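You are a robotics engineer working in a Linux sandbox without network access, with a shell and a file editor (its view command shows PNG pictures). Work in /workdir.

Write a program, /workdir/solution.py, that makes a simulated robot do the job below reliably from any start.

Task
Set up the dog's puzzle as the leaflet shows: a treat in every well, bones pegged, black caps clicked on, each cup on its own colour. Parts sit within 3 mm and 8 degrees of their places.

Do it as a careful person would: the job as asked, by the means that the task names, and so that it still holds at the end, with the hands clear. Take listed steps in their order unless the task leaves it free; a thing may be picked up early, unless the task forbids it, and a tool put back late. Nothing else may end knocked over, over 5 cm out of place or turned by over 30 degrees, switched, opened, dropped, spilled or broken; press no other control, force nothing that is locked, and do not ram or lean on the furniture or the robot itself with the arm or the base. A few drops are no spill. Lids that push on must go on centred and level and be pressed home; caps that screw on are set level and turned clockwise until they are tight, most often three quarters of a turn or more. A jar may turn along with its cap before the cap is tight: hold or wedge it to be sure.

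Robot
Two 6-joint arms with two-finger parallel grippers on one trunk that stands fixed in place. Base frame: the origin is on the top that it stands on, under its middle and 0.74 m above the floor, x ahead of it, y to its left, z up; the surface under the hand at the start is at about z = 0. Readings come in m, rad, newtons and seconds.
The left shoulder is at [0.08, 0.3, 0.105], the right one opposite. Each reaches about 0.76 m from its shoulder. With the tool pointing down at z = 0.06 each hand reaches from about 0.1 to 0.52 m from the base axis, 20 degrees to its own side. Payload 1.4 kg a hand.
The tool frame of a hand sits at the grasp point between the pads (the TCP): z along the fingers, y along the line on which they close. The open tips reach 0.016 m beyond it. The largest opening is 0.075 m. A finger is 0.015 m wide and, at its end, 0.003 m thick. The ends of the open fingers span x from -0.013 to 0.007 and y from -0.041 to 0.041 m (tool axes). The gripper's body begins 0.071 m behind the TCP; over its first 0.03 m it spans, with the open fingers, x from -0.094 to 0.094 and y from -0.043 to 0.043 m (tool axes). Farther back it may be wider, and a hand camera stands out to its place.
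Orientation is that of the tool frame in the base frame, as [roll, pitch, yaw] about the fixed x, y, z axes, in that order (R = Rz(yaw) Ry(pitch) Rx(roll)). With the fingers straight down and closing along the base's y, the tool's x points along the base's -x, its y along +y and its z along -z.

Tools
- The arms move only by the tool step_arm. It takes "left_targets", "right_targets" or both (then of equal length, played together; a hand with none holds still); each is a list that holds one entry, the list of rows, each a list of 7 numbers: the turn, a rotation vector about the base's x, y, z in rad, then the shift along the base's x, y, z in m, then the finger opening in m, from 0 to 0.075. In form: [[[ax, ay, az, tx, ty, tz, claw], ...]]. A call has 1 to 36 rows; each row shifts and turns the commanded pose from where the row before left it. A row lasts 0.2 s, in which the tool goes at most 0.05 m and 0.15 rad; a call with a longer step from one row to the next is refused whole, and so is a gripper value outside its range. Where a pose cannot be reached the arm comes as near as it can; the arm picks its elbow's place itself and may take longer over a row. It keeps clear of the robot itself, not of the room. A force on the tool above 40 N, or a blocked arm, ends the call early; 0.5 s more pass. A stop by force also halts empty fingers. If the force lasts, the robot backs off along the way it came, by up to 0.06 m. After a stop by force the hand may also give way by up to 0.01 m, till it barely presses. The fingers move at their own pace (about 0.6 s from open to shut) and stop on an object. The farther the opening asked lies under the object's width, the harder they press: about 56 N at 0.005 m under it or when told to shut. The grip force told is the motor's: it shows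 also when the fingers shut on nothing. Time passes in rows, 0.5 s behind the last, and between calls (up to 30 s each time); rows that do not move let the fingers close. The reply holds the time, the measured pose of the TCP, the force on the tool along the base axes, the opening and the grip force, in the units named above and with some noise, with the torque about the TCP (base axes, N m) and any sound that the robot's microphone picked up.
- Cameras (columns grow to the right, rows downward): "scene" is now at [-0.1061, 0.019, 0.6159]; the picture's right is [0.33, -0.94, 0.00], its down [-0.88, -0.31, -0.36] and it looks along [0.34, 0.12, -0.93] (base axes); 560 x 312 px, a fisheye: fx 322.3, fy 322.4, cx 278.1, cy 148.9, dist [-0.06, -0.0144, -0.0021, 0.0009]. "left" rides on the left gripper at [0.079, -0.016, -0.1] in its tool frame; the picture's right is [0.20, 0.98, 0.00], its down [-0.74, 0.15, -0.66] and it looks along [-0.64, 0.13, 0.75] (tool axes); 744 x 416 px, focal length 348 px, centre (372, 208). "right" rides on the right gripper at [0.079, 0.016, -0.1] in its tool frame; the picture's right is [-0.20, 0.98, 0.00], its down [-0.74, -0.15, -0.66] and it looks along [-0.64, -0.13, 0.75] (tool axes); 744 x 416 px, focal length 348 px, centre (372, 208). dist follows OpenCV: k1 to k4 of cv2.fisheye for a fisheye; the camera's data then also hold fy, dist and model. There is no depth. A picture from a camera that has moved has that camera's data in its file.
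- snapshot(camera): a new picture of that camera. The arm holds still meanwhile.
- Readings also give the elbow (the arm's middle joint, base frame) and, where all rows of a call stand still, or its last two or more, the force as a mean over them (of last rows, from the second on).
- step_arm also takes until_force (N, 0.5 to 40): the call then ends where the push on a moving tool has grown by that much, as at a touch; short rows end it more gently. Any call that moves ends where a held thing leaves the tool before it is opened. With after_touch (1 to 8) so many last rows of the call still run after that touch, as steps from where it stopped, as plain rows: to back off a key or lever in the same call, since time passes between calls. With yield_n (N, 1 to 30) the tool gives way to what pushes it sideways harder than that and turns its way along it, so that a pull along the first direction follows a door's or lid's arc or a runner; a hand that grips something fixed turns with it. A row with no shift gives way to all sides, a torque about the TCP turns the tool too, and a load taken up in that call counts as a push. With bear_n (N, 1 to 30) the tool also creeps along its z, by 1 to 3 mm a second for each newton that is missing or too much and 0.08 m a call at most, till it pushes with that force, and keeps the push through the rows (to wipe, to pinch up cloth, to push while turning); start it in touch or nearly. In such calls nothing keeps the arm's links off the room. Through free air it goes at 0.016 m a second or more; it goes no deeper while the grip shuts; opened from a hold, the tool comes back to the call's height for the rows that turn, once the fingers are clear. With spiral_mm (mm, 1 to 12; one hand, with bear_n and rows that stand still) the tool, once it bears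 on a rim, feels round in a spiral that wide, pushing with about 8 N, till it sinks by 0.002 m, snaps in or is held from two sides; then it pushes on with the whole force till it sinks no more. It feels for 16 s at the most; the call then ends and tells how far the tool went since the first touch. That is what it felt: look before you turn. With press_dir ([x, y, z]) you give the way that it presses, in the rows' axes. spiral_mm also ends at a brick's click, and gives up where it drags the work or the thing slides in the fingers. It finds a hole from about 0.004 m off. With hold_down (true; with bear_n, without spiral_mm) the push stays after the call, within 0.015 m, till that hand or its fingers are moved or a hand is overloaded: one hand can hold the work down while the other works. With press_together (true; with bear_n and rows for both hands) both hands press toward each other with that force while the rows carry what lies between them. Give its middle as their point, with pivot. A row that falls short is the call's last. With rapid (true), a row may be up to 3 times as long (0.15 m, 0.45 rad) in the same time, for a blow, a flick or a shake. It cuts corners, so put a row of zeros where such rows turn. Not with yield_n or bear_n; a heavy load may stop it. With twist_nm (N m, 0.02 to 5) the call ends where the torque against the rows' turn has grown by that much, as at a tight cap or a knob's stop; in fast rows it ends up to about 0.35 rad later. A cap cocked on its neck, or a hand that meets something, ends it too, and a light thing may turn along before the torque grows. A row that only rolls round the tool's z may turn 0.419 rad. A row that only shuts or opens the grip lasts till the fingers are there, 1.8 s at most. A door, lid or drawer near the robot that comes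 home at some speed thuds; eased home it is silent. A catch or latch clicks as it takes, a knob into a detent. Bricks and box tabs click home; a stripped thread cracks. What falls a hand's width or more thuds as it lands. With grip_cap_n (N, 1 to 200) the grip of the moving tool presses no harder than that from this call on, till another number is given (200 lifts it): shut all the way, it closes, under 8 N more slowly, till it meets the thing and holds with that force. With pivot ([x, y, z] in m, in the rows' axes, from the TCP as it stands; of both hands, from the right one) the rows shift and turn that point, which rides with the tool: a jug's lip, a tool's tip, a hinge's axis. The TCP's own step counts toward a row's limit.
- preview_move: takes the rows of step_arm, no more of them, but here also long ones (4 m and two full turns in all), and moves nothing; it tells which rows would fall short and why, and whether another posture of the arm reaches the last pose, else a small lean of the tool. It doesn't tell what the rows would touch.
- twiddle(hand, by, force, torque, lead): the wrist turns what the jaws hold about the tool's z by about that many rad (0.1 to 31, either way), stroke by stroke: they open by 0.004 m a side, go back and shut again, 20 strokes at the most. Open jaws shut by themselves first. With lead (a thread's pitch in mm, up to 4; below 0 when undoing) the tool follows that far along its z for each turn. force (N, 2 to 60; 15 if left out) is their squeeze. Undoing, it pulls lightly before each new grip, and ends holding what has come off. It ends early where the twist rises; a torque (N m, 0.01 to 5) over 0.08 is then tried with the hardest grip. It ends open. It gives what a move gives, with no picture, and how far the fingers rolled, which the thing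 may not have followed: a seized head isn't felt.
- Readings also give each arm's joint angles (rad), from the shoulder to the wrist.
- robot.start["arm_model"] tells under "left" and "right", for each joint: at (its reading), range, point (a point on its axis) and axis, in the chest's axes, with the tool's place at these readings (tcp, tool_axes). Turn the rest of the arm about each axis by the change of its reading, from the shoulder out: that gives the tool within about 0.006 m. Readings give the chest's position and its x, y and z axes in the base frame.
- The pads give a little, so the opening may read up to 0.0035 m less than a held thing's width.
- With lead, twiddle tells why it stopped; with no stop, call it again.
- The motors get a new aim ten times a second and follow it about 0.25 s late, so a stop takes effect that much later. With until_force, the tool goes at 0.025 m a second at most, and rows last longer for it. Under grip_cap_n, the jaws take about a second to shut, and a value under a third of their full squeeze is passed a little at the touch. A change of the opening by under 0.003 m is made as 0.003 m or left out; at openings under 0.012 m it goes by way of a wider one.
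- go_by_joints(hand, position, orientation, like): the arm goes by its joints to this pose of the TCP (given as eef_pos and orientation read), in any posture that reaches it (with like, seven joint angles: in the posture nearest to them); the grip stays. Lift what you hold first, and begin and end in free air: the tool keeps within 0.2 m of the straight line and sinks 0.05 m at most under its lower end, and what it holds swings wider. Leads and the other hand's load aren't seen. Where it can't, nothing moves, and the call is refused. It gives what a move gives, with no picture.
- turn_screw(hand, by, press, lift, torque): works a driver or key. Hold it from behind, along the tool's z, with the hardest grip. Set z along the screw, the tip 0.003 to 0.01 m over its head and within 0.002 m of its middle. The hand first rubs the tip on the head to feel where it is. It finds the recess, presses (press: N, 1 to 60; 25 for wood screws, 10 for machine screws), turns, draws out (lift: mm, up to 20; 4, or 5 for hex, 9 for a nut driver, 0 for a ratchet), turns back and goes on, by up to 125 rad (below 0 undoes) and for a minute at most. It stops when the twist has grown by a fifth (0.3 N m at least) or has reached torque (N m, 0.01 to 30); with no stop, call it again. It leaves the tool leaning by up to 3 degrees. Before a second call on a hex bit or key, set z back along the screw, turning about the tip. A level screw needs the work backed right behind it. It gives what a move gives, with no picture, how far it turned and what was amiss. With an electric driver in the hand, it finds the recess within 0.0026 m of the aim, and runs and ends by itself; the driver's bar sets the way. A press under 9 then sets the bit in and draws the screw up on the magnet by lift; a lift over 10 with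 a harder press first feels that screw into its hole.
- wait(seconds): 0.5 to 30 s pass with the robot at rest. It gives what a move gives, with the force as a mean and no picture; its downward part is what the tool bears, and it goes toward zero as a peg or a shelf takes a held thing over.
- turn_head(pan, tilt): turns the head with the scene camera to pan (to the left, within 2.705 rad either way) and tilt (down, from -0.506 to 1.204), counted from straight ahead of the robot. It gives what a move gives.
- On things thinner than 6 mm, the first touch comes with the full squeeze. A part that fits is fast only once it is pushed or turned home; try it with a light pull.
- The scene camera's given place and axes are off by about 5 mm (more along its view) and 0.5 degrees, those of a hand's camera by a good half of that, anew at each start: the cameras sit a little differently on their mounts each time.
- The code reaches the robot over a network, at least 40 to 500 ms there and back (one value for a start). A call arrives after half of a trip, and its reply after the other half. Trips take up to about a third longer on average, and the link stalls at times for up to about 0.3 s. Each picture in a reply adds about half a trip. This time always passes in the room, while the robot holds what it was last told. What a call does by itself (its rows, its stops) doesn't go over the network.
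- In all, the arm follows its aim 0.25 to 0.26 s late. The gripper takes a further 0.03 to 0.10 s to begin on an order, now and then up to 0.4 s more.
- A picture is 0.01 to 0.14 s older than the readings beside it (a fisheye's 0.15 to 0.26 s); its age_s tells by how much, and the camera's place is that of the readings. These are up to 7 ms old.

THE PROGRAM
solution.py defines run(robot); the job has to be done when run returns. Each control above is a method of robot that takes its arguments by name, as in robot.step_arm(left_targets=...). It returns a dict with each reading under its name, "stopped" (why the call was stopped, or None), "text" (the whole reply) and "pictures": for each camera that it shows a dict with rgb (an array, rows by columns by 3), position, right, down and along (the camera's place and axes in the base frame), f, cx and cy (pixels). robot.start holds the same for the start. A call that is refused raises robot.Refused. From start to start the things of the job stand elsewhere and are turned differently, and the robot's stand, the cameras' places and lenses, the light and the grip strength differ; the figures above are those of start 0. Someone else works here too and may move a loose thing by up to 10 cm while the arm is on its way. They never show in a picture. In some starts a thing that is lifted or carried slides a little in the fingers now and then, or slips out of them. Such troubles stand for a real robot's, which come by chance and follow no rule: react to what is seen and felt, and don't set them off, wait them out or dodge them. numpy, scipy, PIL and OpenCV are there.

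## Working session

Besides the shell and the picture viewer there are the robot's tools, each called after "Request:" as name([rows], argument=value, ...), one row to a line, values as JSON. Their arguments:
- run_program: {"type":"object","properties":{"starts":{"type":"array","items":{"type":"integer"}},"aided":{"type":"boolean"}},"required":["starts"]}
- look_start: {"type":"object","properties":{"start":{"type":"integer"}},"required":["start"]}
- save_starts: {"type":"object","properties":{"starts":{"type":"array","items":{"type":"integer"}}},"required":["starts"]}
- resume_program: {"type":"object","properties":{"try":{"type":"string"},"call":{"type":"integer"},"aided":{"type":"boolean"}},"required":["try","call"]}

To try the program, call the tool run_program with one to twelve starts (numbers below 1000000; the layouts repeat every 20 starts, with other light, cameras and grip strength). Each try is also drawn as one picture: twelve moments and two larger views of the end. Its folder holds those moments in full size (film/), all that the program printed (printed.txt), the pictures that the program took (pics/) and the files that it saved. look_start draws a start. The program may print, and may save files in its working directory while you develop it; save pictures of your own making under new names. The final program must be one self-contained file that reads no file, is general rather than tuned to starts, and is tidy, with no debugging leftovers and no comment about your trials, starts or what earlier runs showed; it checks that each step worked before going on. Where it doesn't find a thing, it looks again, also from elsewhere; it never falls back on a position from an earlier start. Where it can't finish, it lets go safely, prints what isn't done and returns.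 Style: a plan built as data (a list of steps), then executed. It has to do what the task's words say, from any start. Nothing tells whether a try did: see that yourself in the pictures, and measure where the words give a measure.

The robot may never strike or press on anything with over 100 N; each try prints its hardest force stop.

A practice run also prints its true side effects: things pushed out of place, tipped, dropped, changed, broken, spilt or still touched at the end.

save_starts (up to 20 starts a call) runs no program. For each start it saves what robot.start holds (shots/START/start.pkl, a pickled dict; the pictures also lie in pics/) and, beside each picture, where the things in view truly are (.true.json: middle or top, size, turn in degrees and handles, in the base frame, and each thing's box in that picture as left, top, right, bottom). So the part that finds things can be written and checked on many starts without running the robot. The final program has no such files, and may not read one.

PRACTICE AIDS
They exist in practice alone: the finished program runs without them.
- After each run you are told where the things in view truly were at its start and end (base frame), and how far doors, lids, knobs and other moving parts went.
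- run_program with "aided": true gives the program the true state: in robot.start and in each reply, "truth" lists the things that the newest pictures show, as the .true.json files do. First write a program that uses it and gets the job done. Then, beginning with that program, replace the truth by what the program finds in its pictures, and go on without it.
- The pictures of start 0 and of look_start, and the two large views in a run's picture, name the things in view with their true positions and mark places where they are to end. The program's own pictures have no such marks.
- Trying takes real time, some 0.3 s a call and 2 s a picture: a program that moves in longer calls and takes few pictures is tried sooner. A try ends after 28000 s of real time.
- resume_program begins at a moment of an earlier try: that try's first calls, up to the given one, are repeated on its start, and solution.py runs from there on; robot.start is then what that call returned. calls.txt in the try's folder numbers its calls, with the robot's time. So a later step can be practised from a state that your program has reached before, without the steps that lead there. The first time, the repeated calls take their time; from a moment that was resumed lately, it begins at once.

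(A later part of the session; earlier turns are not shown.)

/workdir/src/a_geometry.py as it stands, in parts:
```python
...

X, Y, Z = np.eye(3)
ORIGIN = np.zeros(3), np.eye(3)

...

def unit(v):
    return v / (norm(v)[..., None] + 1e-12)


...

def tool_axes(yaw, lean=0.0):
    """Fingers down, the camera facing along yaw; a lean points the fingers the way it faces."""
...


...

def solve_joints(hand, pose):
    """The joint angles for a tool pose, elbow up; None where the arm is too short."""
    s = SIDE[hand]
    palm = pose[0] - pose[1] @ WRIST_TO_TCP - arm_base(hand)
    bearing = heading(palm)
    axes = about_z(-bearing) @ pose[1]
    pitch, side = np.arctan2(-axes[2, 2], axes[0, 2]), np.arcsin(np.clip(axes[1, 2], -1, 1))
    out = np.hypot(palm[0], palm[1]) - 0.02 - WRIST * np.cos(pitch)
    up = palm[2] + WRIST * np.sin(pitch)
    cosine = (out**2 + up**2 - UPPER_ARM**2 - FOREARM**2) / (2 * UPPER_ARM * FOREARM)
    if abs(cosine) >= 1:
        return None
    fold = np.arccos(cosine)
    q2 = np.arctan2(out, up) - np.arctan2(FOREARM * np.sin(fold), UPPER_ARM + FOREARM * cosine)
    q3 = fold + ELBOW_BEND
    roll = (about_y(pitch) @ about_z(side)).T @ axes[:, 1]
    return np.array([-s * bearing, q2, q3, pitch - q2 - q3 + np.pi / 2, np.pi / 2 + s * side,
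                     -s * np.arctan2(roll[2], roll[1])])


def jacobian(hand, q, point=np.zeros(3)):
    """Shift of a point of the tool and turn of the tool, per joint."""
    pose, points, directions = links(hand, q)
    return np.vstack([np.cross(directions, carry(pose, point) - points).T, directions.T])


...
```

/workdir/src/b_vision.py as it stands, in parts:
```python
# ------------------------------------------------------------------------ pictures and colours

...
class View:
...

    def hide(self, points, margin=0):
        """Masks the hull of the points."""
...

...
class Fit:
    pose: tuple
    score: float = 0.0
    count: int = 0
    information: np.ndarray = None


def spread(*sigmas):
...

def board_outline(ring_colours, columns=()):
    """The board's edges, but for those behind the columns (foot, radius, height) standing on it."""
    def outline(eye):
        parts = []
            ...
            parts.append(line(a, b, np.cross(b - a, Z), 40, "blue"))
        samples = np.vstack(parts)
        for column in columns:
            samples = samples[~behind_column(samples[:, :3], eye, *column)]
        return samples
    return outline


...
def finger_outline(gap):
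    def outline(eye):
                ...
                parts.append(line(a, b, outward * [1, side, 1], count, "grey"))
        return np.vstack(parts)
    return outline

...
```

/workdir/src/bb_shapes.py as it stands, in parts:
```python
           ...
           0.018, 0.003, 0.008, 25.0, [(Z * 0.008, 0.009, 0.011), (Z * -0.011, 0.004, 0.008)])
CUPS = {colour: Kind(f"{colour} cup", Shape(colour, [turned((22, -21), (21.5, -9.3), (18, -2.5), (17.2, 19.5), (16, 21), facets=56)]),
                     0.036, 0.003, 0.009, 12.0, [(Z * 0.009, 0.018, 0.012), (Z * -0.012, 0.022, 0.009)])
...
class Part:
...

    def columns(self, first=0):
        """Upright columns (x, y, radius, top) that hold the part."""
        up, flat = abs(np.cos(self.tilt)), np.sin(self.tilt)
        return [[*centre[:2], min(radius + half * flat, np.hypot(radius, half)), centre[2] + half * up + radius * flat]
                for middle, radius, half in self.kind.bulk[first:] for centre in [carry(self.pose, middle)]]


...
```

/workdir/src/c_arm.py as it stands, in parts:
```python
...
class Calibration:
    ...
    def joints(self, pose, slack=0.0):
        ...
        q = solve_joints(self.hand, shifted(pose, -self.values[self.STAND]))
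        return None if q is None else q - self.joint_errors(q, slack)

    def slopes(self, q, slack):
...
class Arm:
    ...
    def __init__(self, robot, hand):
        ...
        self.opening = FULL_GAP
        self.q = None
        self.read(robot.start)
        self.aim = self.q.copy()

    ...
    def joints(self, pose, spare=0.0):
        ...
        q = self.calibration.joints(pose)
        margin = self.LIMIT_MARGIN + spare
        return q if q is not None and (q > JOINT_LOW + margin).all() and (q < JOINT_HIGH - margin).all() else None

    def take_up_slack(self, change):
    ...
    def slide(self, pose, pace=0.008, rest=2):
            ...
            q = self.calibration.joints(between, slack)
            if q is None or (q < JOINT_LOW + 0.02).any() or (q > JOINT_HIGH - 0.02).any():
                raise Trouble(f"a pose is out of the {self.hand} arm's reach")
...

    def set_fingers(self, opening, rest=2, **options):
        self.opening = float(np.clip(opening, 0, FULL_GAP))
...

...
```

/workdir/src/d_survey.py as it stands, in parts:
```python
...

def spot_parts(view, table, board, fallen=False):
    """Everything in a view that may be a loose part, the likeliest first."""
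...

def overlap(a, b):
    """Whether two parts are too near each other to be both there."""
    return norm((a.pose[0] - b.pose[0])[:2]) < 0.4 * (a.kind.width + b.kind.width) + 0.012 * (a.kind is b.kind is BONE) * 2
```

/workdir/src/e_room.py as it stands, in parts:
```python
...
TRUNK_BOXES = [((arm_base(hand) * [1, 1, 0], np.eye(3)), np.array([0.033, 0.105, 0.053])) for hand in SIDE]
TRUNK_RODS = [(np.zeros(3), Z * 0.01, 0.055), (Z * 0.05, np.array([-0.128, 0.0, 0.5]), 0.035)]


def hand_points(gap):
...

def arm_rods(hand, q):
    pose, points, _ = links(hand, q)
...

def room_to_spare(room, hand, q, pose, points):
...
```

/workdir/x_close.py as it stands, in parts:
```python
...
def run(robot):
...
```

View /workdir/v/a.png

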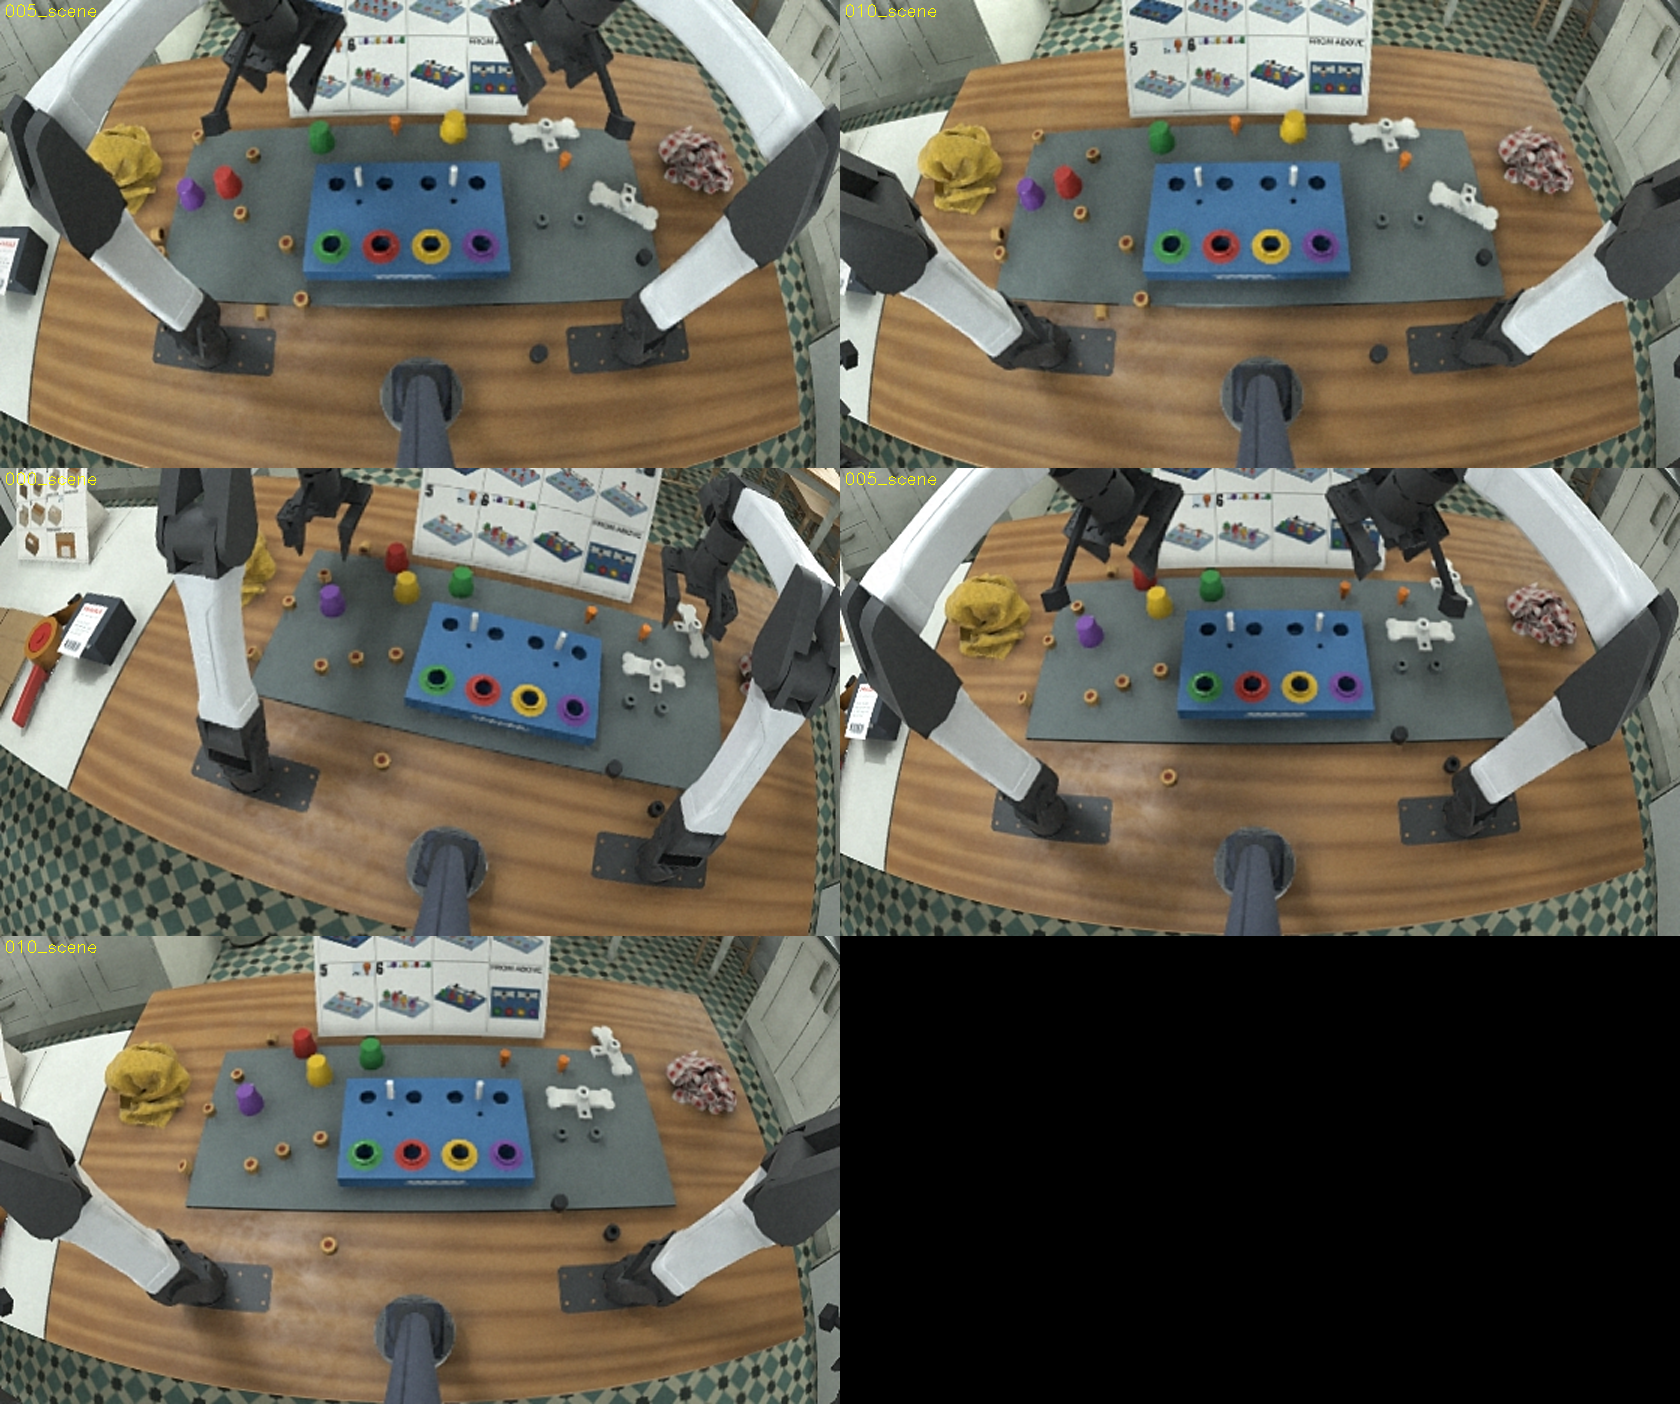

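View /workdir/v/b.png

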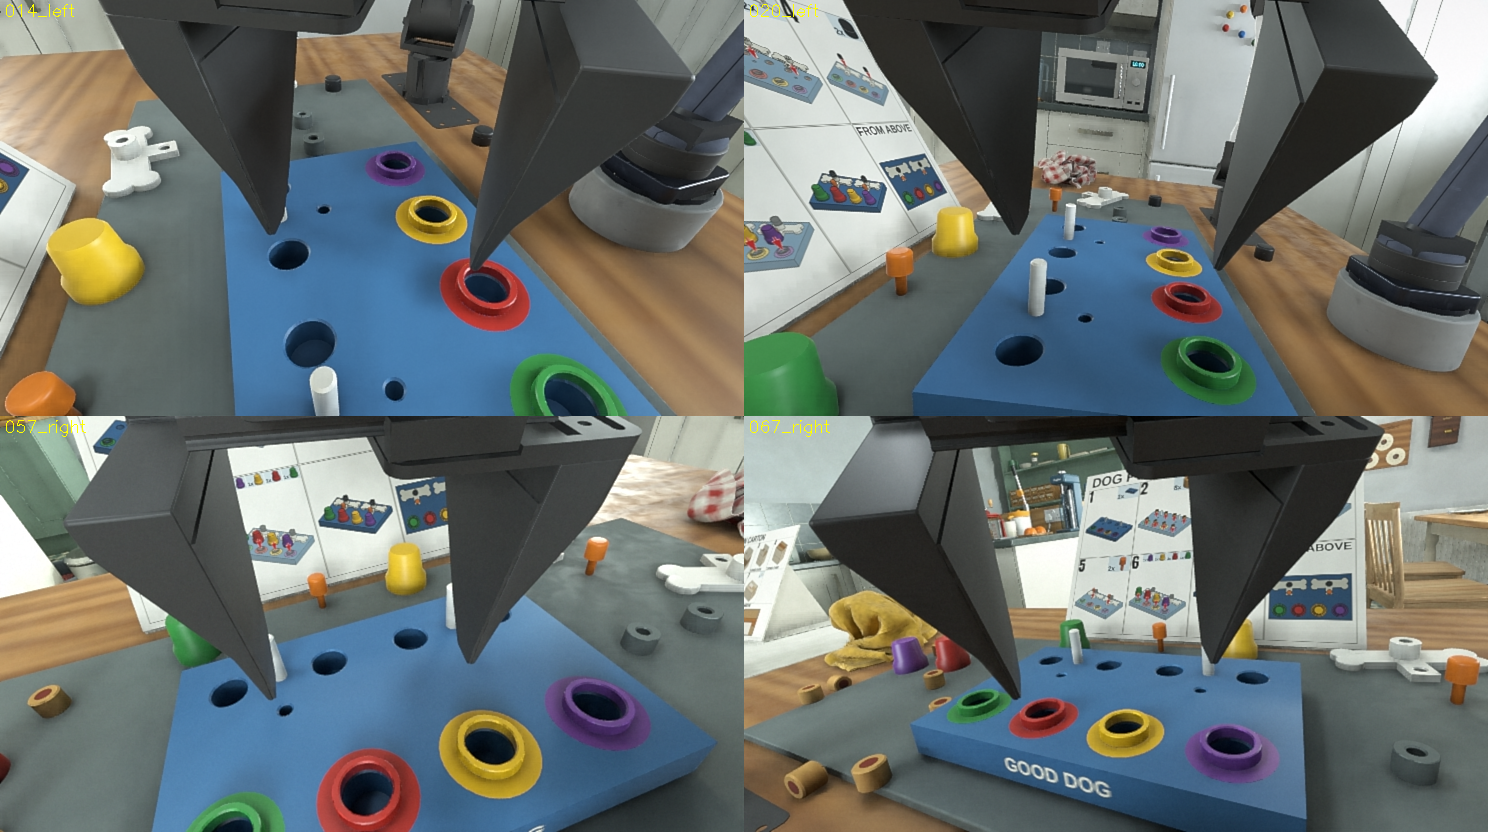

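```bash
cd /workdir && python3 - <<'E'
import re
def sub(f,a,b,n=1):
    s=open(f).read();assert a in s,(f,a);open(f,'w').write(s.replace(a,b,n))
s=open('src/a_geometry.py').read()
i=s.index('def solve_joints');j=s.index('def jacobian')
s=s[:i]+'''def solve_joints(hand, pose):
    """The joint angles for a tool pose (or an array of them), elbow up; NaN where the arm is too short."""
    s = SIDE[hand]
    x, y, z = np.moveaxis(pose[0] - pose[1] @ WRIST_TO_TCP - arm_base(hand), -1, 0)
    bearing = np.arctan2(y, x)
    (y_out, y_across, y_up), (z_out, z_across, z_up) = (
        (dot(axis, level(bearing)), dot(axis, level(bearing + np.pi / 2)), axis[..., 2])
        for axis in (pose[1][..., 1], pose[1][..., 2]))
    pitch, side = np.arctan2(-z_up, z_out), np.arcsin(np.clip(z_across, -1, 1))
    out, up = np.hypot(x, y) - 0.02 - WRIST * np.cos(pitch), z + WRIST * np.sin(pitch)
    cosine = (out**2 + up**2 - UPPER_ARM**2 - FOREARM**2) / (2 * UPPER_ARM * FOREARM)
    fold = np.arccos(np.where(np.abs(cosine) < 1, cosine, np.nan))
    q2 = np.arctan2(out, up) - np.arctan2(FOREARM * np.sin(fold), UPPER_ARM + FOREARM * cosine)
    q3 = fold + ELBOW_BEND
    roll = np.arctan2(y_out * np.sin(pitch) + y_up * np.cos(pitch),
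                      y_across * np.cos(side) + (y_up * np.sin(pitch) - y_out * np.cos(pitch)) * np.sin(side))
    return np.stack([-s * bearing, q2, q3, pitch - q2 - q3 + np.pi / 2, np.pi / 2 + s * side, -s * roll], -1)


def joint_margins(q):
    return np.nan_to_num(np.minimum(q - JOINT_LOW, JOINT_HIGH - q), nan=-1.0)


'''+s[j:]
s=s.replace('''def unit(v):''','''def dot(a, b):
    return (a * b).sum(-1)


def unit(v):''')
s=s.replace('''def tool_axes(''','''def axes_along(up):
    """The axes whose z points along up and whose y is level."""
    return about_z(heading(up)) @ about_y(angle_between(up, Z))


def tool_axes(''')
open('src/a_geometry.py','w').write(s)
sub('src/c_arm.py','return None if q is None else q - self.joint_errors(q, slack)','return q - self.joint_errors(q, slack)')
sub('src/c_arm.py','''if q is None else q
''','''if np.isnan(q).any() else q
''')
sub('src/c_arm.py','''        margin = self.LIMIT_MARGIN + spare
        return q if q is not None and (q > JOINT_LOW + margin).all() and (q < JOINT_HIGH - margin).all() else None
''','''        return q if joint_margins(q).min() > self.LIMIT_MARGIN + spare else None
''')
sub('src/c_arm.py','if q is None or (q < JOINT_LOW + 0.02).any() or (q > JOINT_HIGH - 0.02).any():','if joint_margins(q).min() < 0.02:')
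sub('src/c_arm.py','''    def set_fingers(''','''    def settle(self, pose, within=0.0005):
        """Slides to a true pose, and again till the tool rests close to it."""
        for attempt in range(4):
            miss = difference(pose, self.pose)
            log('   settle', miss[:3] * 1000, np.degrees(miss[3:]))  #D
            if norm(miss[:3]) < within and norm(miss[3:]) < 0.012:
                return
            self.slide(pose)
        miss = difference(pose, self.pose); log('   settled', miss[:3] * 1000, np.degrees(miss[3:]))  #D

    def set_fingers(''')
sub('src/c_arm.py','''        self.q = None
''','''        self.held = None
''')
sub('src/b_vision.py','''def board_outline(ring_colours, columns=()):
    """The board's edges, but for those behind the columns (foot, radius, height) standing on it."""
''','''def board_outline(ring_colours):
''')
sub('src/b_vision.py','''        samples = np.vstack(parts)
        for column in columns:
            samples = samples[~behind_column(samples[:, :3], eye, *column)]
        return samples
''','''        return np.vstack(parts)
''')
sub('src/b_vision.py','''    def hide(self, points''','''    def seen_from(self, pose):
        """A copy with another pose and a mask of its own."""
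        other = copy(self)
        other.pose, other.hidden = pose, self.hidden.copy()
        return other

    def hide(self, points''')
sub('src/a_geometry.py','X, Y, Z = np.eye(3)\n','''def log(*a): pass  #D
def keep(*a, **k): pass  #D
X, Y, Z = np.eye(3)\n''')
E
cat > src/f_moves.py <<'E'
# --------------------------------------------------------------------------- grasps and routes

PAD = np.array([-0.002, 0.0, TIP - 0.005])
FINGER_PLAY = 0.012
RISE = 0.04


class Grasps:
    """The ways to grip a kind: tool poses in the part's frame, by grasp and by spin round its axis."""
    SOFT_MARGINS = np.array([0.3, 0.3, 0.5, 0.25, 0.3, 0.35])

    def __init__(self, kind):
        options = []
        for pitch in np.radians(range(-140, 141, 10) if kind.round else range(-20, 41, 10)):
            axes = tool_axes(0, pitch)
            drop = max(axes[2] @ (PAD - corner) for corner in (PAD_TIP_NEAR, PAD_TIP_FAR))
            height = kind.floor + drop if abs(pitch) < 1.7 else kind.waist
            options.append((Z * height - axes @ PAD, axes, kind.width, 0.4 * min(abs(pitch - 0.15), 1.0) ** 2))
        for side in (1, -1) if kind in (TREAT, CAP) else ():
            axes = about_x(side * np.pi / 2)
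            options.append((-axes @ PAD, axes, 2 * kind.half, 0.2))
        points, axes, widths, costs = map(np.array, zip(*options))
        spins = np.array([about_z(a) for a in np.arange(24) * np.pi / 12])
        self.points, self.axes = np.einsum("sij,gj->gsi", spins, points), spins @ axes[:, None]
        self.widths, self.costs = widths, costs
        if not kind.round:
            self.points, self.axes = self.points.reshape(-1, 1, 3), self.axes.reshape(-1, 1, 3, 3)
            self.widths, self.costs = widths.repeat(24), costs.repeat(24)

    def strains(self, arm, pose, rise):
        """How awkward each grasp and spin is for the arm, at the part and above it; inf if out of reach."""
        points, axes = carry(pose, self.points), pose[1] @ self.axes
        lean = np.arccos(np.clip(-axes[..., 2, 2], -1, 1))
        cost = np.where(lean < 1.1, 0.5 * lean**2 + 6 * axes[..., 2, 1] ** 2, np.inf)
        values = arm.calibration.values
        for up in (0, rise):
            q = solve_joints(arm.hand, (points + Z * up - values[Calibration.STAND], axes)) - values[Calibration.ZERO]
            margins = joint_margins(q)
            cost += np.where(margins.min(-1) > 0.09, (np.maximum(1 - margins / self.SOFT_MARGINS, 0) ** 2).sum(-1), np.inf)
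            cost += 0.04 * np.nan_to_num(q[..., 5]) ** 2
        return cost


GRASPS = {kind: Grasps(kind) for kind in KIT}


def crowding(arm, room, tool, gap, rise):
    """How tight the room is for the open hand on its way down to a pose; inf if too tight."""
    points, fingers, body = hand_points(gap), np.inf, np.inf
    for up in (0, rise / 2, rise):
        pose = shifted(tool, Z * up)
        q = arm.joints(pose)
        if q is None:
            return np.inf
        spare = room_to_spare(room, arm.hand, q, pose, points)
        fingers, body = min(fingers, spare[points[:, 2] > -0.03].min()), min(body, spare[points[:, 2] <= -0.03].min())
        if fingers < 0.0015 or body < 0.007:
            return np.inf
    return 1.5 * max(1 - fingers / 0.008, 0) ** 2 + 2 * max(1 - body / 0.022, 0) ** 2


class Station:
    """A pose at which a part is to be taken or left, and how well each grasp does there."""

    def __init__(self, kind, pose, room, rise=RISE):
        self.grasps, self.pose, self.room, self.rise = GRASPS[kind], pose, room, rise
        self.known = {}

    def strains(self, arm):
        if arm not in self.known:
            self.known[arm] = self.grasps.strains(arm, self.pose, self.rise)
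        return self.known[arm]

    def hold(self, arm, grasp):
        """The cost and the tool pose of the best spin."""
        if (arm, grasp) not in self.known:
            best, strains = (np.inf, None), self.strains(arm)[grasp]
            for spin in np.argsort(strains):
                if strains[spin] >= best[0]:
                    break
                tool = chain(self.pose, (self.grasps.points[grasp, spin], self.grasps.axes[grasp, spin]))
                cost = strains[spin] + crowding(arm, self.room, tool, self.grasps.widths[grasp] + FINGER_PLAY, self.rise)
                best = min(best, (cost, tool), key=lambda option: option[0])
            self.known[arm, grasp] = best
        return self.known[arm, grasp]


@dataclass
class Move:
    """Taking a part at one station and leaving it at another."""
    cost: float = np.inf
    arm: Arm = None
    grasp: int = 0
    source: Station = None
    goal: Station = None

    @property
    def take(self):
        return self.source.hold(self.arm, self.grasp)[1]

    @property
    def leave(self):
        return self.goal.hold(self.arm, self.grasp)[1]

    @property
    def width(self):
        return self.source.grasps.widths[self.grasp]


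def cheapest(moves):
    return min(moves, key=lambda move: move.cost, default=Move())


def least_strains(arm, source, goal):
    return source.strains(arm).min(1) + goal.strains(arm).min(1) + source.grasps.costs


def best_move(arms, source, goal):
    best = Move()
    for arm in arms:
        bounds = least_strains(arm, source, goal)
        for grasp in np.argsort(bounds):
            if bounds[grasp] >= best.cost:
                break
            cost = source.grasps.costs[grasp] + source.hold(arm, grasp)[0]
            if cost < best.cost:
                best = cheapest([best, Move(cost + goal.hold(arm, grasp)[0], arm, grasp, source, goal)])
    return best


def best_relay(arms, sources, stopovers, goal):
    """The first of the best two moves by way of a stopover, with the cost of both."""
    def bound(a, b):
        return min(least_strains(arm, a, b).min() for arm in arms)

    options = sorted(((bound(source, stop) + bound(stop, goal) + toll, toll, source, stop)
                      for source in sources for stop, toll in stopovers), key=lambda option: option[0])
    best = Move()
    for least, toll, source, stop in options[:40]:
        if least >= best.cost - 0.3:
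            break
        first = best_move(arms, source, stop)
        if first.cost < best.cost:
            first.cost += best_move(arms, stop, goal).cost + toll
            best = cheapest([best, first])
    return best


def tucked(arm, bearing, radius=0.27, height=0.2, lean=0.33):
    """The joints with the hand drawn in and up; the bearing counts outward from straight ahead."""
    yaw = bearing * SIDE[arm.hand]
    return arm.joints((arm_base(arm.hand) * [1, 1, 0] + level(yaw) * radius + Z * height, tool_axes(yaw, lean)))


def ways_out(arm, q):
    """Chains of stops that lead up and away from a posture."""
    position, axes = arm.calibration.tool(q, 0.0)
    across = level(heading(position - arm_base(arm.hand)) - np.pi / 2)
    raised = (arm.joints((position + Z * 0.05, turn(across * lean) @ axes), 0.05) for lean in np.arange(0, 0.7, 0.1))
    raised = [stop for stop in raised if stop is not None][:1]
    tucks = [tucked(arm, -q[0]), tucked(arm, -q[0], 0.35, 0.23, 0.7)]
    return [[], raised] + [way + [tuck] for tuck in tucks if tuck is not None for way in ([], raised)]


def route(arm, goal, room, points):
    """The stops of a short way to the goal's joints that keeps the tool's points well clear."""
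    def spare(q):
        return room_to_spare(room, arm.hand, q, arm.calibration.tool(q, 0.0), points).min()

    def leg(a, b):
        key = a.tobytes() + b.tobytes()
        if key not in legs:
            length = np.abs(a - b) @ [0.3, 0.3, 0.3, 0.2, 0.15, 0.08]
            spares = np.array([spare(q) for q in np.linspace(a, b, int(length / 0.02) + 3)[1:]])
            legs[key] = (length + 0.03 + 0.5 * (np.maximum(1 - spares / 0.03, 0) ** 2).sum()
                         + 100 * (spares.min() < least))
        return legs[key]

    def cost(stops):
        return sum(map(leg, [arm.q] + stops, stops))

    legs, least = {}, min(0.008, spare(arm.q) - 0.002, spare(goal) - 0.002)
    best = [goal]
    if cost(best) > 0.25:
        best = min((out + back[::-1] + [goal] for out in ways_out(arm, arm.q) for back in ways_out(arm, goal)), key=cost)
    if cost(best) > 100:
        raise Trouble(f"the {arm.hand} arm has no free way")
    return best
E
python3 - <<'E'
def sub(f,a,b,n=1):
    s=open(f).read();assert a in s,(f,a);open(f,'w').write(s.replace(a,b,n))
import os;os.chdir('/workdir')
sub('src/e_room.py','''    """The least distance from points of the tool to the room and to the arm's own upper arm."""
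    world = carry(pose, points)
    joints = links(hand, q)[1]
    return min(room.distances(world).min(), to_segment(world, joints[1], joints[2]).min() - 0.047)
''','''    """The distances from points of the tool to the room, to the arm's own upper arm and to the other arm."""
    world = carry(pose, points)
    joints = links(hand, q)[1]
    return np.minimum(room.distances(world), to_segment(world, joints[1], joints[2]) - 0.047)
''')
s=open('src/e_room.py').read()
i=s.index('def arm_rods');j=s.index('def room_to_spare')
s=s[:i]+s[j:]
s=s.replace("to the room, to the arm's own upper arm and to the other arm.","to the room and to the arm's own upper arm.")
s=s.replace('''np.array([-0.128, 0.0, 0.5]), 0.035)]
''','''np.array([-0.128, 0.0, 0.5]), 0.035)]
TRUNK_RODS += [(arm_base(hand) * [1, 1, 0], arm_base(hand), 0.045) for hand in SIDE]
''')
open('src/e_room.py','w').write(s)
s=open('src/d_survey.py').read()
i=s.index('def spot_parts')
s=s[:i]+'''def overlap(a, b):
    """Whether two parts are too near each other to be both there."""
    return norm((a.pose[0] - b.pose[0])[:2]) < 0.4 * (a.kind.width + b.kind.width) + 0.024 * (a.kind is b.kind is BONE)


def spot_parts(view, table, board, seated):
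    """Everything in a view that may be a loose part. Once parts are seated, others may have fallen anywhere."""
    allowed = ~grown(~table.top, 25) & ~table.trunk & grown(~table.clutter, 5)
    if not seated:
        allowed &= ~within(board_box(board), MAP, -0.004)
    found = [(kind, (point - Z * 0.004, np.eye(3)), score) for kind, point, score in spot_small_parts(view, allowed)]
    found += spot_large_parts(view, allowed & ~table.clutter, [BONE, *CUPS.values()], bool(seated))
    rank = {PEG: 1, BONE: 2, TREAT: 3, CAP: 4}
    free, parts = view.seen_from(view.pose), []
    for part in seated:
        free.hide(carry(part.pose, part.kind.shape.corners), margin=1)
    for kind, pose, score in sorted(found, key=lambda f: (f[2] < 0.45, rank.get(f[0], 0), -f[2])):
        pixel = view.project(pose[0])
        height = resting(kind, Z * table.heights(pose[0], board)[0], pose[1])[0][2]
        part = Part(kind, (view.on_plane(pixel, height), pose[1]), score)
        if score > 0.15 and free.shows(pixel, border=1) and not any(overlap(part, other) for other in parts + seated):
            parts.append(part)
            if score > 0.45:
                free.hide(carry(part.pose, kind.shape.corners), margin=1)
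    return parts


# --------------------------------------------------------------------------------- looking closely

def refined(view, kind, pose, loose=0.0):
    """Fits a resting part; a loose one may lie higher or lower, and lean more."""
    lean = 0.03 + 0.3 * loose
    prior = spread(0.01, 0.01, 0.001 + 0.004 * loose, lean, lean, 0.2)
    fit = fit_outline([view], kind.shape, pose, prior, (5, 3, 2, 2))
    axes = axes_along(fit.pose[1][:, 2]) if kind.round else fit.pose[1]
    return Part(kind, (fit.pose[0], axes), fit.score * min(1, fit.count / 40))


def measure(view, guess, span, table, board):
    """The best fit of a part that lies within span of the guess, in any way in which it may rest."""
    kind, centre = guess.kind, guess.pose[0]
    heights = table.heights(centre, board, span)
    ways = [(axes, height, 0.0) for axes in attitudes(kind, True) for height in heights]
    if 0.0 in heights and MAT_TOP in heights and kind.round:
        local = carry(inverse(table.mat[0]), centre)[:2]
        side = (np.abs(local) - table.mat[1][:2]).argmax()
        outward = table.mat[0][1][:, side] * np.sign(local[side])
        ways += [(axes_along(Z + outward * slope), 0.0, 1.0) for slope in (0.3, 0.55)]
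    pixel, options = view.project(centre), []
    reach = span * view.focal[0] / norm(centre - view.pose[0])
    for axes, height, loose in ways:
        height = resting(kind, Z * height, axes)[0][2]
        shifts, scores = search_shifts(view, kind.shape, (view.on_plane(pixel, height), axes), reach, max(2.5, reach / 12))
        options.append((scores.max(), (view.on_plane(pixel + shifts[scores.argmax()], height), axes), loose))
    options.sort(key=lambda option: -option[0])
    parts = []
    for _, pose, loose in options[:8]:
        part = refined(view, kind, pose, loose)
        lowest = carry(part.pose, kind.shape.corners)[:, 2].min()
        afloat = min(abs(lowest - height) for height in table.heights(part.pose[0], board, 0.005 + 0.012 * loose))
        part.score -= 0.04 * loose + 0.15 * (afloat > 0.004)
        parts.append(part)
    log('   options', *['%.2f t%d z%d' % (p.score, np.degrees(p.tilt), p.pose[0][2] * 1000) for p in parts])  #D
    return max(parts, key=lambda part: part.score)


def measure_held(view, mount, part):
    """The fit of a held part in the tool's frame."""
    view = view.seen_from(mount)
    shifts, scores = search_shifts(view, part.kind.shape, part.pose, 24)
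    shift = shifts[(scores * (1 - norm(shifts) / 150)).argmax()]
    start = part.pose[0] + view.pose[1][:, :2] @ shift * norm(part.pose[0] - mount[0]) / view.focal[0]
    fit = fit_outline([view], part.kind.shape, (start, part.pose[1]), spread(0.002, 0.0005, 0.0015, 0.04, 0.1, 0.06),
                      (6, 4, 3, 2, 2), prior=part.pose)
    return Part(part.kind, fit.pose, fit.score)


'''
open('src/d_survey.py','w').write(s)
sub('src/bb_shapes.py','''    score: float = 0.0

    @property
    def tilt''','''    score: float = 0.0
    doubt: float = 0.008    # how far off the pose may be

    @property
    def tilt''')
sub('src/bb_shapes.py','''    def columns(self, first=0):''','''    def columns(self):''')
sub('src/bb_shapes.py','''min(radius + half * flat, np.hypot(radius, half)), centre[2] + half * up + radius * flat]
                for middle, radius, half in self.kind.bulk[first:] for''','''min(radius + half * flat, np.hypot(radius, half)) + self.doubt / 2,
                 centre[2] + half * up + radius * flat]
                for middle, radius, half in self.kind.bulk for''')
E
cat > src/g_job.py <<'E'


# ------------------------------------------------------------------------------------ the plan

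@dataclass(eq=False)
class Step:
    """One part and its seat, which is given in the board's frame."""
    name: str
    kind: Kind
    seat: np.ndarray
    entry: float            # how far above its seat the part meets the board or what is on it
    after: list             # the steps that have to be done first
    push: float = 0.0       # N
    done: bool = False


def make_plan(ring_colours):
    """The leaflet's steps, in its order."""
    wells = sorted(BONE_WELLS + [ring + Z * COLLAR_HEIGHT for ring in RINGS], key=lambda well: (-well[0], well[1]))
    treats = [Step(f"treat {i + 1}", TREAT, well + Z * 0.006, 0.003, []) for i, well in enumerate(wells)]
    bones = [Step(f"bone {i + 1}", BONE, post + Z * 0.012, POST_HEIGHT, treats) for i, post in enumerate(POSTS)]
    caps = [Step(f"cap {i + 1}", CAP, post + Z * 0.033, 0.012, bones, push=25.0) for i, post in enumerate(POSTS)]
    pegs = [Step(f"peg {i + 1}", PEG, hole + Z * 0.0102, 0.016, caps) for i, hole in enumerate(PEG_HOLES)]
    cups = [Step(f"{colour} cup", CUPS[colour], RINGS[ring_colours.index(colour)] + Z * 0.021, COLLAR_HEIGHT, pegs)
            for colour in CUP_COLOURS]
    return treats + bones + caps + pegs + cups


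# ------------------------------------------------------------------------------------- the job

class Job:
    PARKED, ACROSS = 2.35, -0.45    # the arms' bearings for the head camera's pictures
    HOVER = 0.012
    SURE = 0.4                      # the score of a close fit that can be trusted

    def __init__(self, robot):
        self.robot = robot
        self.arms = [Arm(robot, hand) for hand in SIDE]
        self.board = self.outline = self.table = self.head = None
        self.plan, self.loose, self.refuted, self.calibrated = [], [], [], []

    # What is where

    def seat(self, step, board=None):
        return chain(board or self.board, (step.seat, np.eye(3)))

    def seated(self):
        sunk = {TREAT: Z * -0.016}
        return [Part(step.kind, shifted(self.seat(step), sunk.get(step.kind, 0.0)), doubt=0.0)
                for step in self.plan if step.done]

    def room(self, without=None):
        fixtures = [(post, POST_RADIUS, POST_HEIGHT) for post in POSTS] + [(ring, COLLAR_RADIUS, COLLAR_HEIGHT) for ring in RINGS]
        columns = [[*carry(self.board, foot)[:2], radius, BOARD_TOP + height] for foot, radius, height in fixtures]
        for part in self.seated() + [part for part in self.loose if part is not without and part.score > 0.22]:
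            columns += part.columns()
        return Room(np.array(columns + self.table.columns), self.table.boxes + TRUNK_BOXES + [board_box(self.board)], TRUNK_RODS)

    def head_view(self, bearing):
        for arm in self.arms:
            self.park(arm, bearing)
        self.robot.wait(seconds=0.5)
        view = View(self.robot.snapshot(camera="scene")["pictures"]["scene"], self.head)
        for arm in self.arms:
            hide_arm(view, arm.hand, arm.q)
        return view

    def survey(self, thorough=False):
        """Finds the board and the loose parts with the head camera."""
        views = [self.head_view(bearing) for bearing in (self.ACROSS, self.PARKED)[not thorough:]][::-1]
        found = find_board(views[0])
        if found is None:
            raise Trouble("the board is not in view")
        if self.table is None:
            self.outline, self.plan = board_outline(found[1]), make_plan(found[1])
            fit = fit_board(views[0], self.outline, found[0], spread(0.02, 0.02, 0.006, 0.009, 0.009, 0.1), 10, (-0.04, 0, 0.04))
            self.board = level_pose(fit.pose, BOARD_TOP)
            self.head = camera_seen(views[0], fit, self.board)[0]
            views = [view.seen_from(self.head) for view in views]
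            self.table = Table(views, self.board)
            log('board', self.board[0] * 1000, np.degrees(heading(self.board[1][:, 0])), fit.score)  #D
        self.loose = []
        for part in sorted((part for view in views for part in spot_parts(view, self.table, self.board, self.seated())),
                           key=lambda part: -part.score):
            if not any(overlap(part, other) for other in self.loose):
                self.loose.append(part)
        keep('survey', views[0], self.loose, self)  #D

    # Getting about

    def travel(self, arm, goal, without=None):
        """Takes an arm by a free way to a pose or to joint angles."""
        q = arm.joints(goal) if isinstance(goal, tuple) else goal
        if q is None:
            raise Trouble(f"a pose is out of the {arm.hand} arm's reach")
        points = hand_points(max(arm.gap, arm.opening))
        if arm.held:
            corners = arm.held.kind.shape.corners
            points = np.vstack([points, carry(arm.held.pose, corners[::len(corners) // 60])])
        arm.sweep(route(arm, q, self.room(without), points), rest=3)

    def park(self, arm, bearing=PARKED):
        goal = tucked(arm, bearing, 0.3, 0.21)
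        if np.abs(goal - arm.q).max() < 0.06:
            return
        if self.table is None:
            arm.sweep([tucked(arm, -arm.q[0]), goal])
        else:
            self.travel(arm, goal)

    def use(self, arm):
        """Gets the other arm out of the way, and this one calibrated."""
        for other in self.arms:
            if other is not arm:
                self.park(other)
        if arm not in self.calibrated:
            self.calibrate(arm)
            self.calibrated.append(arm)

    def viewpoints(self, arm, target, distances):
        """Postures from which the hand camera looks at a point: (joints, distance)."""
        room, points = self.room(), hand_points(FULL_GAP)
        eye, camera_axes = arm.calibration.mount
        for yaw, lean in product(np.arange(-1.5, 1.6, 0.375), np.arange(-0.2, 0.9, 0.2)):
            axes = tool_axes(heading(target - arm_base(arm.hand)) + yaw, lean)
            for distance in distances:
                pose = target - axes @ (eye + camera_axes @ unit(Z - 0.2 * Y) * distance), axes
                q = arm.joints(pose, 0.15)
                if q is not None and pose[0][2] > 0.12 and room_to_spare(room, arm.hand, q, pose, points).min() > 0.04:
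                    yield q, distance
                    break

    def calibrate(self, arm):
        """Looks at the board from the postures that tell most about the arm."""
        calibration = arm.calibration
        options = list(self.viewpoints(arm, self.board[0], np.arange(0.22, 0.6, 0.04)))

        def gain(option):
            slopes, noise = calibration.slopes(option[0], 0), calibration.SCATTER * (1 + (option[1] / 0.3) ** 4)
            return np.linalg.slogdet(noise + slopes @ np.linalg.solve(calibration.information, slopes.T))[1] \
                - np.linalg.slogdet(noise)[1]

        for attempt in range(14):
            seen = len(calibration.sightings)
            if seen == 7 or not options:
                break
            option = max(options, key=gain if seen else lambda option: -option[1])
            options = [other for other in options if other is not option]
            arm.opening = (FULL_GAP, 0.03)[attempt % 2]
            self.travel(arm, option[0])
            view = arm.look()
            arm.fit_mount(view)
            view.pose = chain(arm.pose, calibration.mount)
            fit = fit_board(self.without_parts(view), self.outline, self.board, spread(*[0.03] * 3, *[0.1] * 3),
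                            72 if seen < 2 else 30, np.arange(-0.09, 0.1, 0.03))
            if fit.score > 0.35:
                calibration.sightings.append((arm.q, arm.slack, *camera_seen(view, fit, self.board)))
                calibration.update()
            log(' calib', arm.hand, '%.2f' % fit.score, difference(fit.pose, self.board)[:3] * 1000)  #D
        if len(calibration.sightings) < 4:
            raise Trouble(f"the {arm.hand} camera doesn't make out the board")

    def without_parts(self, view):
        """The view with the seated parts masked."""
        view = view.seen_from(view.pose)
        for part in self.seated():
            if part.kind is not TREAT:
                view.hide(carry(part.pose, part.kind.shape.corners), margin=3)
        return view

    # Choosing a move

    def stations(self, part):
        flips = (0, np.pi) if part.kind.reversible and part.tilt > 1 else (0,)
        return [Station(part.kind, (part.pose[0], part.pose[1] @ about_x(flip)), self.room(part)) for flip in flips]

    def free_spots(self, kind, without):
        """Flat places with room for a part and the hand round it."""
        room, radius = self.room(without), norm(kind.shape.corners[:, :2]).max()
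        room.boxes = room.boxes[1:]
        spots = MAP[::15, ::15][(~grown(~self.table.top | self.table.clutter, 51))[::15, ::15]]
        spots = spots[(spots[:, 0] > 0.1) & (within(self.table.mat, spots, -radius - 0.015) | ~within(self.table.mat, spots, radius + 0.02))]
        spots[:, 2] = MAT_TOP * within(self.table.mat, spots)
        return [spot for spot in spots if room.distances(spot[None] + Z * 0.005, floor=-1)[0] > radius + 0.022]

    def stopovers(self, part, axes_options):
        room = self.room(part)
        spots = [spot for spot in self.free_spots(part.kind, part) if min(norm(spot - arm_base(hand)) for hand in SIDE) < 0.45]
        spots = spots[::1 + len(spots) * len(axes_options) // 400]
        return [(Station(part.kind, resting(part.kind, spot, axes), room), norm(spot - part.pose[0]) + 0.2 * (spot[2] == 0))
                for spot in spots for axes in axes_options]

    def choose_move(self, part, step):
        """The move that seats the part, or else one that leaves it better placed."""
        kind, sources = part.kind, self.stations(part)
        goal = Station(kind, self.seat(step), self.room(part), step.entry + self.HOVER)
        goal.is_seat = True
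        best = cheapest(best_move(self.arms, source, goal) for source in sources)
        log('  direct %.2f' % best.cost)  #D
        if best.cost > 3.0 and kind is not PEG:
            relay = best_relay(self.arms, sources, self.stopovers(part, attitudes(kind, False)), goal)
            log('  relay %.2f' % relay.cost)  #D
            relay.cost += 0.5
            best = cheapest([best, relay])
        if best.cost > 5.5 and kind.round:
            sides = self.stopovers(part, [lying(kind, yaw) for yaw in np.arange(8) * np.pi / 4])
            onward = goal if kind is PEG else min(
                (stop for stop, _ in self.stopovers(part, [np.eye(3)])),
                key=lambda stop: min(least_strains(arm, stop, goal).min() for arm in self.arms))
            relay = best_relay(self.arms, sources, sides, onward)
            log('  relay lying %.2f' % relay.cost)  #D
            relay.cost += 2.0
            best = cheapest([best, relay])
        if best.arm is None or np.isinf(best.cost):
            raise Trouble(f"no arm can move the {kind.name}")
        return best

    def choose_part(self, step):
        """The likeliest loose part of the step's kind; of equally likely ones, the handiest."""
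        def trust(part):
            return min(part.score, 0.6) - 0.3 * sum(overlap(part, other) and part.kind is other.kind for other in self.refuted)

        parts = sorted((part for part in self.loose if part.kind is step.kind), key=trust, reverse=True)
        if not parts:
            raise Trouble(f"no {step.kind.name} is in view")
        goal = Station(step.kind, self.seat(step), self.room(), step.entry + self.HOVER)
        return min((part for part in parts if trust(part) == trust(parts[0])),
                   key=lambda part: min(least_strains(arm, source, goal).min() for arm in self.arms for source in self.stations(part)))

    # Handling parts

    def inspect(self, arm, part):
        """Updates a part from a close look."""
        view = arm.look()
        found = measure(view, part, 0.006 + 1.5 * part.doubt, self.table, self.board)
        keep('inspect', view, [found], self)  #D
        log('  seen', found.kind.name, '%.2f' % found.score, found.pose[0] * 1000, 'tilt %d' % np.degrees(found.tilt), 'moved', (found.pose[0] - part.pose[0]) * 1000)  #D
        if found.score < self.SURE:
            self.refuted.append(part)
            raise Trouble(f"the {part.kind.name} is not where it was seen")
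        part.pose, part.score, part.doubt = found.pose, 1.0, 0.002

    def take(self, part, step):
        """Looks at a part from above its grasp, and lifts it. Gives the move that it was taken for."""
        move = self.choose_move(part, step)
        for _ in range(4):
            arm = move.arm
            self.use(arm)
            arm.opening = move.width + FINGER_PLAY + 2 * part.doubt
            self.travel(arm, shifted(move.take, Z * RISE))
            self.inspect(arm, part)
            move = self.choose_move(part, step)
            miss = difference(shifted(move.take, Z * RISE), arm.pose)
            if move.arm is arm and norm(miss[:3]) < 0.02 and norm(miss[3:]) < 0.35:
                break
        else:
            raise Trouble(f"the looks at the {part.kind.name} don't agree")
        log('  take', arm.hand, 'grasp', move.grasp, 'cost %.2f' % move.cost, 'q', arm.q)  #D
        arm.opening = move.width + FINGER_PLAY
        arm.slide(shifted(move.take, Z * 0.025))
        arm.settle(move.take, 0.001)
        self.grip(arm, part, move.width)
        arm.slide(shifted(arm.pose, Z * RISE))
        return move

    def grip(self, arm, part, width):
        pose = chain(inverse(arm.pose), part.pose)
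        arm.set_fingers(0.0, rest=5, grip_cap_n=part.kind.squeeze)
        log('  grip gap %.1f' % (arm.gap * 1000), 'in hand', pose[0] * 1000, arm.reply[arm.hand + '_finger_force'])  #D
        if not width - 0.005 < arm.gap < width + 0.003:
            raise Trouble(f"the fingers missed the {part.kind.name}")
        arm.held = Part(part.kind, (pose[0] * [1, 0, 1], pose[1]))
        self.loose.remove(part)

    def release(self, arm, rise=RISE):
        arm.held = None
        arm.set_fingers(arm.gap + FINGER_PLAY, rest=3)
        arm.slide(shifted(arm.pose, Z * rise))

    def look_at_held(self, arm):
        """Measures how the part sits in the fingers. Gives the view, with the part masked."""
        view = arm.look()
        found = measure_held(view, arm.calibration.mount, arm.held)
        keep('held', view, [Part(found.kind, chain(arm.pose, found.pose))], self)  #D
        d = difference(found.pose, arm.held.pose); log('  held %.2f' % found.score, d[:3] * 1000, np.degrees(d[3:]))  #D
        if found.score > 0.3:
            arm.held = found
        view.hide(carry(chain(arm.pose, arm.held.pose), arm.held.kind.shape.corners), margin=3)
        return view

    def tool_for(self, arm, pose):
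        """The tool pose that gives the held part a pose; a round part keeps its spin."""
        axes = arm.pose[1] @ arm.held.pose[1]
        axes = swing(axes[:, 2], pose[1][:, 2]) @ axes if arm.held.kind.round else pose[1]
        return chain((pose[0], axes), inverse(arm.held.pose))

    def set_down(self, move):
        arm, kind = move.arm, move.arm.held.kind
        self.travel(arm, shifted(move.leave, Z * RISE))
        self.look_at_held(arm)
        arm.settle(self.tool_for(arm, move.goal.pose), 0.001)
        self.release(arm)
        part = Part(kind, move.goal.pose, 1.0, 0.005)
        self.loose.append(part)
        return part

    def board_in(self, view):
        """The board as a hand camera's view shows it."""
        fit = fit_board(self.without_parts(view), self.outline, self.board, spread(0.003, 0.003, 0.0015, 0.006, 0.006, 0.015), 16)
        d = difference(fit.pose, self.board); log('  board %.2f %d' % (fit.score, fit.count), d[:3] * 1000, np.degrees(d[3:]))  #D
        keep('board', view, [(self.outline, fit.pose)], self)  #D
        if fit.score < 0.3:
            raise Trouble("the board is not where it was seen")
        return fit.pose

    def put(self, move, step):
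        arm = move.arm
        self.travel(arm, shifted(move.leave, Z * move.goal.rise))
        view = self.look_at_held(arm)
        tool = self.tool_for(arm, self.seat(step, self.board_in(view)))
        arm.settle(shifted(tool, Z * (step.entry + 0.003)))
        arm.slide(tool, pace=0.003)
        log('  inserted', difference(arm.pose, tool)[:3] * 1000, arm.force)  #D
        if step.push:
            self.press(arm, step.push)
            log('  pressed', difference(arm.pose, tool)[:3] * 1000, arm.force)  #D
        self.release(arm, min(RISE, move.goal.rise + 0.01))
        view = arm.look()  #D
        keep('after', view, [Part(step.kind, self.seat(step))], self)  #D

    def press(self, arm, force):
        pass

    def carry_out(self, step):
        part = self.choose_part(step)
        for _ in range(4):
            move = self.take(part, step)
            if hasattr(move.goal, "is_seat"):
                self.put(move, step)
                step.done = True
                return
            part = self.set_down(move)
        raise Trouble(f"the {step.kind.name} doesn't come to lie handily")

    def recover(self):
        for arm in self.arms:
            if arm.held or arm.opening == 0:
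                self.release(arm, 0.03)
        self.survey()

    def run(self):
        if self.table is None:
            self.robot.turn_head(pan=0.0, tilt=1.05)
            self.survey(thorough=True)
        for step in self.plan:
            for _ in range(3):
                if step.done:
                    break
                keep('step', step, None, self)  #D
                try:
                    self.carry_out(step)
                except Trouble as trouble:
                    print(f"{step.name}: {trouble}")
                    self.recover()
        for arm in self.arms:
            self.park(arm)


def run(robot):
    Job(robot).run()
E
cat dims.py | sed -n 1,30p
```

```text
from core import *
import pickle,sys,time
from scipy.optimize import least_squares
np.set_printoptions(precision=2,suppress=True,linewidth=160)
def mk(o):
    v=View(dict(rgb=o[1],right=X,down=Y,along=Z,position=X,f=348.3,cx=372,cy=208),o[2]);v.rgb=np.float32(o[1]);v.hsv=to_hsv(v.rgb);hide_fingers(v,o[3],o[4]);return v
def draw(v,shape,pose,size=300,r=None):
    p,px,n,c=cast(v,shape,pose);ctr=v.project(pose[0]);r=r or np.abs(px-ctr).max()+10;s=size/2/r
    M=np.array([[-s,0,size/2+s*ctr[0]],[0,-s,size/2+s*ctr[1]]]);im=cv2.warpAffine(np.uint8(v.rgb[...,::-1]),M,(size,size),flags=cv2.INTER_CUBIC)
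    for q in px: cv2.circle(im,tuple(np.int32((M@[*q,1])*16)),12,(255,255,0),-1,cv2.LINE_AA,4)
    return im
def sheet(ims,cols,name='v/b.png'):
    ims=list(ims)
    while len(ims)%cols: ims.append(ims[0]*0)
    cv2.imwrite(name,np.vstack([np.hstack(ims[i:i+cols]) for i in range(0,len(ims),cols)]))
M={'treat':(lambda p:Shape('tan',[turned((11-p[1],-p[2]),(p[0],p[1]-p[2]),(p[0],p[2]-p[1]),(11-p[1],p[2]))],[(Z*p[2]/1000,p[3]/1000,'marrow'),(-Z*p[2]/1000,p[3]/1000,'marrow')]),[11,1.2,9,6.2]),
 'peg':(lambda p:Shape('orange',[turned((p[0]-.8,-19),(p[0],-18),(p[0],p[1]),(p[2]-p[3],p[1]+.01),(p[2],p[1]+p[3]),(p[2],19-p[4]),(p[2]-.3*p[4],19-.3*p[4]),(p[2]-p[4],19))]),[3.7,-3,9,1.5,2.5]),
 'cup':(lambda p,c='green':Shape(c,[turned((p[0],-21),(p[1],p[2]),(p[3],p[4]),(p[5],19.5),(p[6],21),facets=56)]),[22,21.5,-9,18.5,-3,17,15.5]),
 'paddle':(lambda p:Shape('white',[bone_plate(p[0],p[1:4],p[4:6],p[6]),turned((p[7],p[6]-12),(p[7],12))],[(Z*.012,p[8]/1000,'dark'),(np.array([-.032,0,p[6]/1000-.012]),p[9]/1000,'dark')]),[15.5,10,49,12,42,11,6,12,5.4,4.4]),
 'cap':(lambda p:Shape('black',[turned((p[0]-p[1],-p[3]),(p[0],p[1]-p[3]),(p[0],p[3]-p[2]),(p[0]-p[2],p[3]))]),[11,.8,1.5,9])}
def start_pose(t):
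    c=np.array(t['centre']);a=np.radians(t['yaw'])
    if 'paddle' in t['name']: return c+level(a+np.pi/2)*.010,about_z(a+np.pi/2)
    return c,np.eye(3)
def first_fit(v,sh,t):
    p=start_pose(t);best=None
    for R in ([p[1]] if not t['tilt'] else [about_z(a)@about_y(np.radians(t['tilt'])) for a in np.arange(0,6.28,.4)]):
        s,sc=search_shifts(v,sh,(p[0],R),30,2);q=(v.on_plane(v.project(p[0])+s[sc.argmax()],p[0][2]),R)
        f=fit_outline([v],sh,q,spread(.01,.01,.004,*([.01,.01] if not t['tilt'] else [.3,.3]),.3),(6,4,3,2,2))
        if best is None or f.score>best.score: best=f
```

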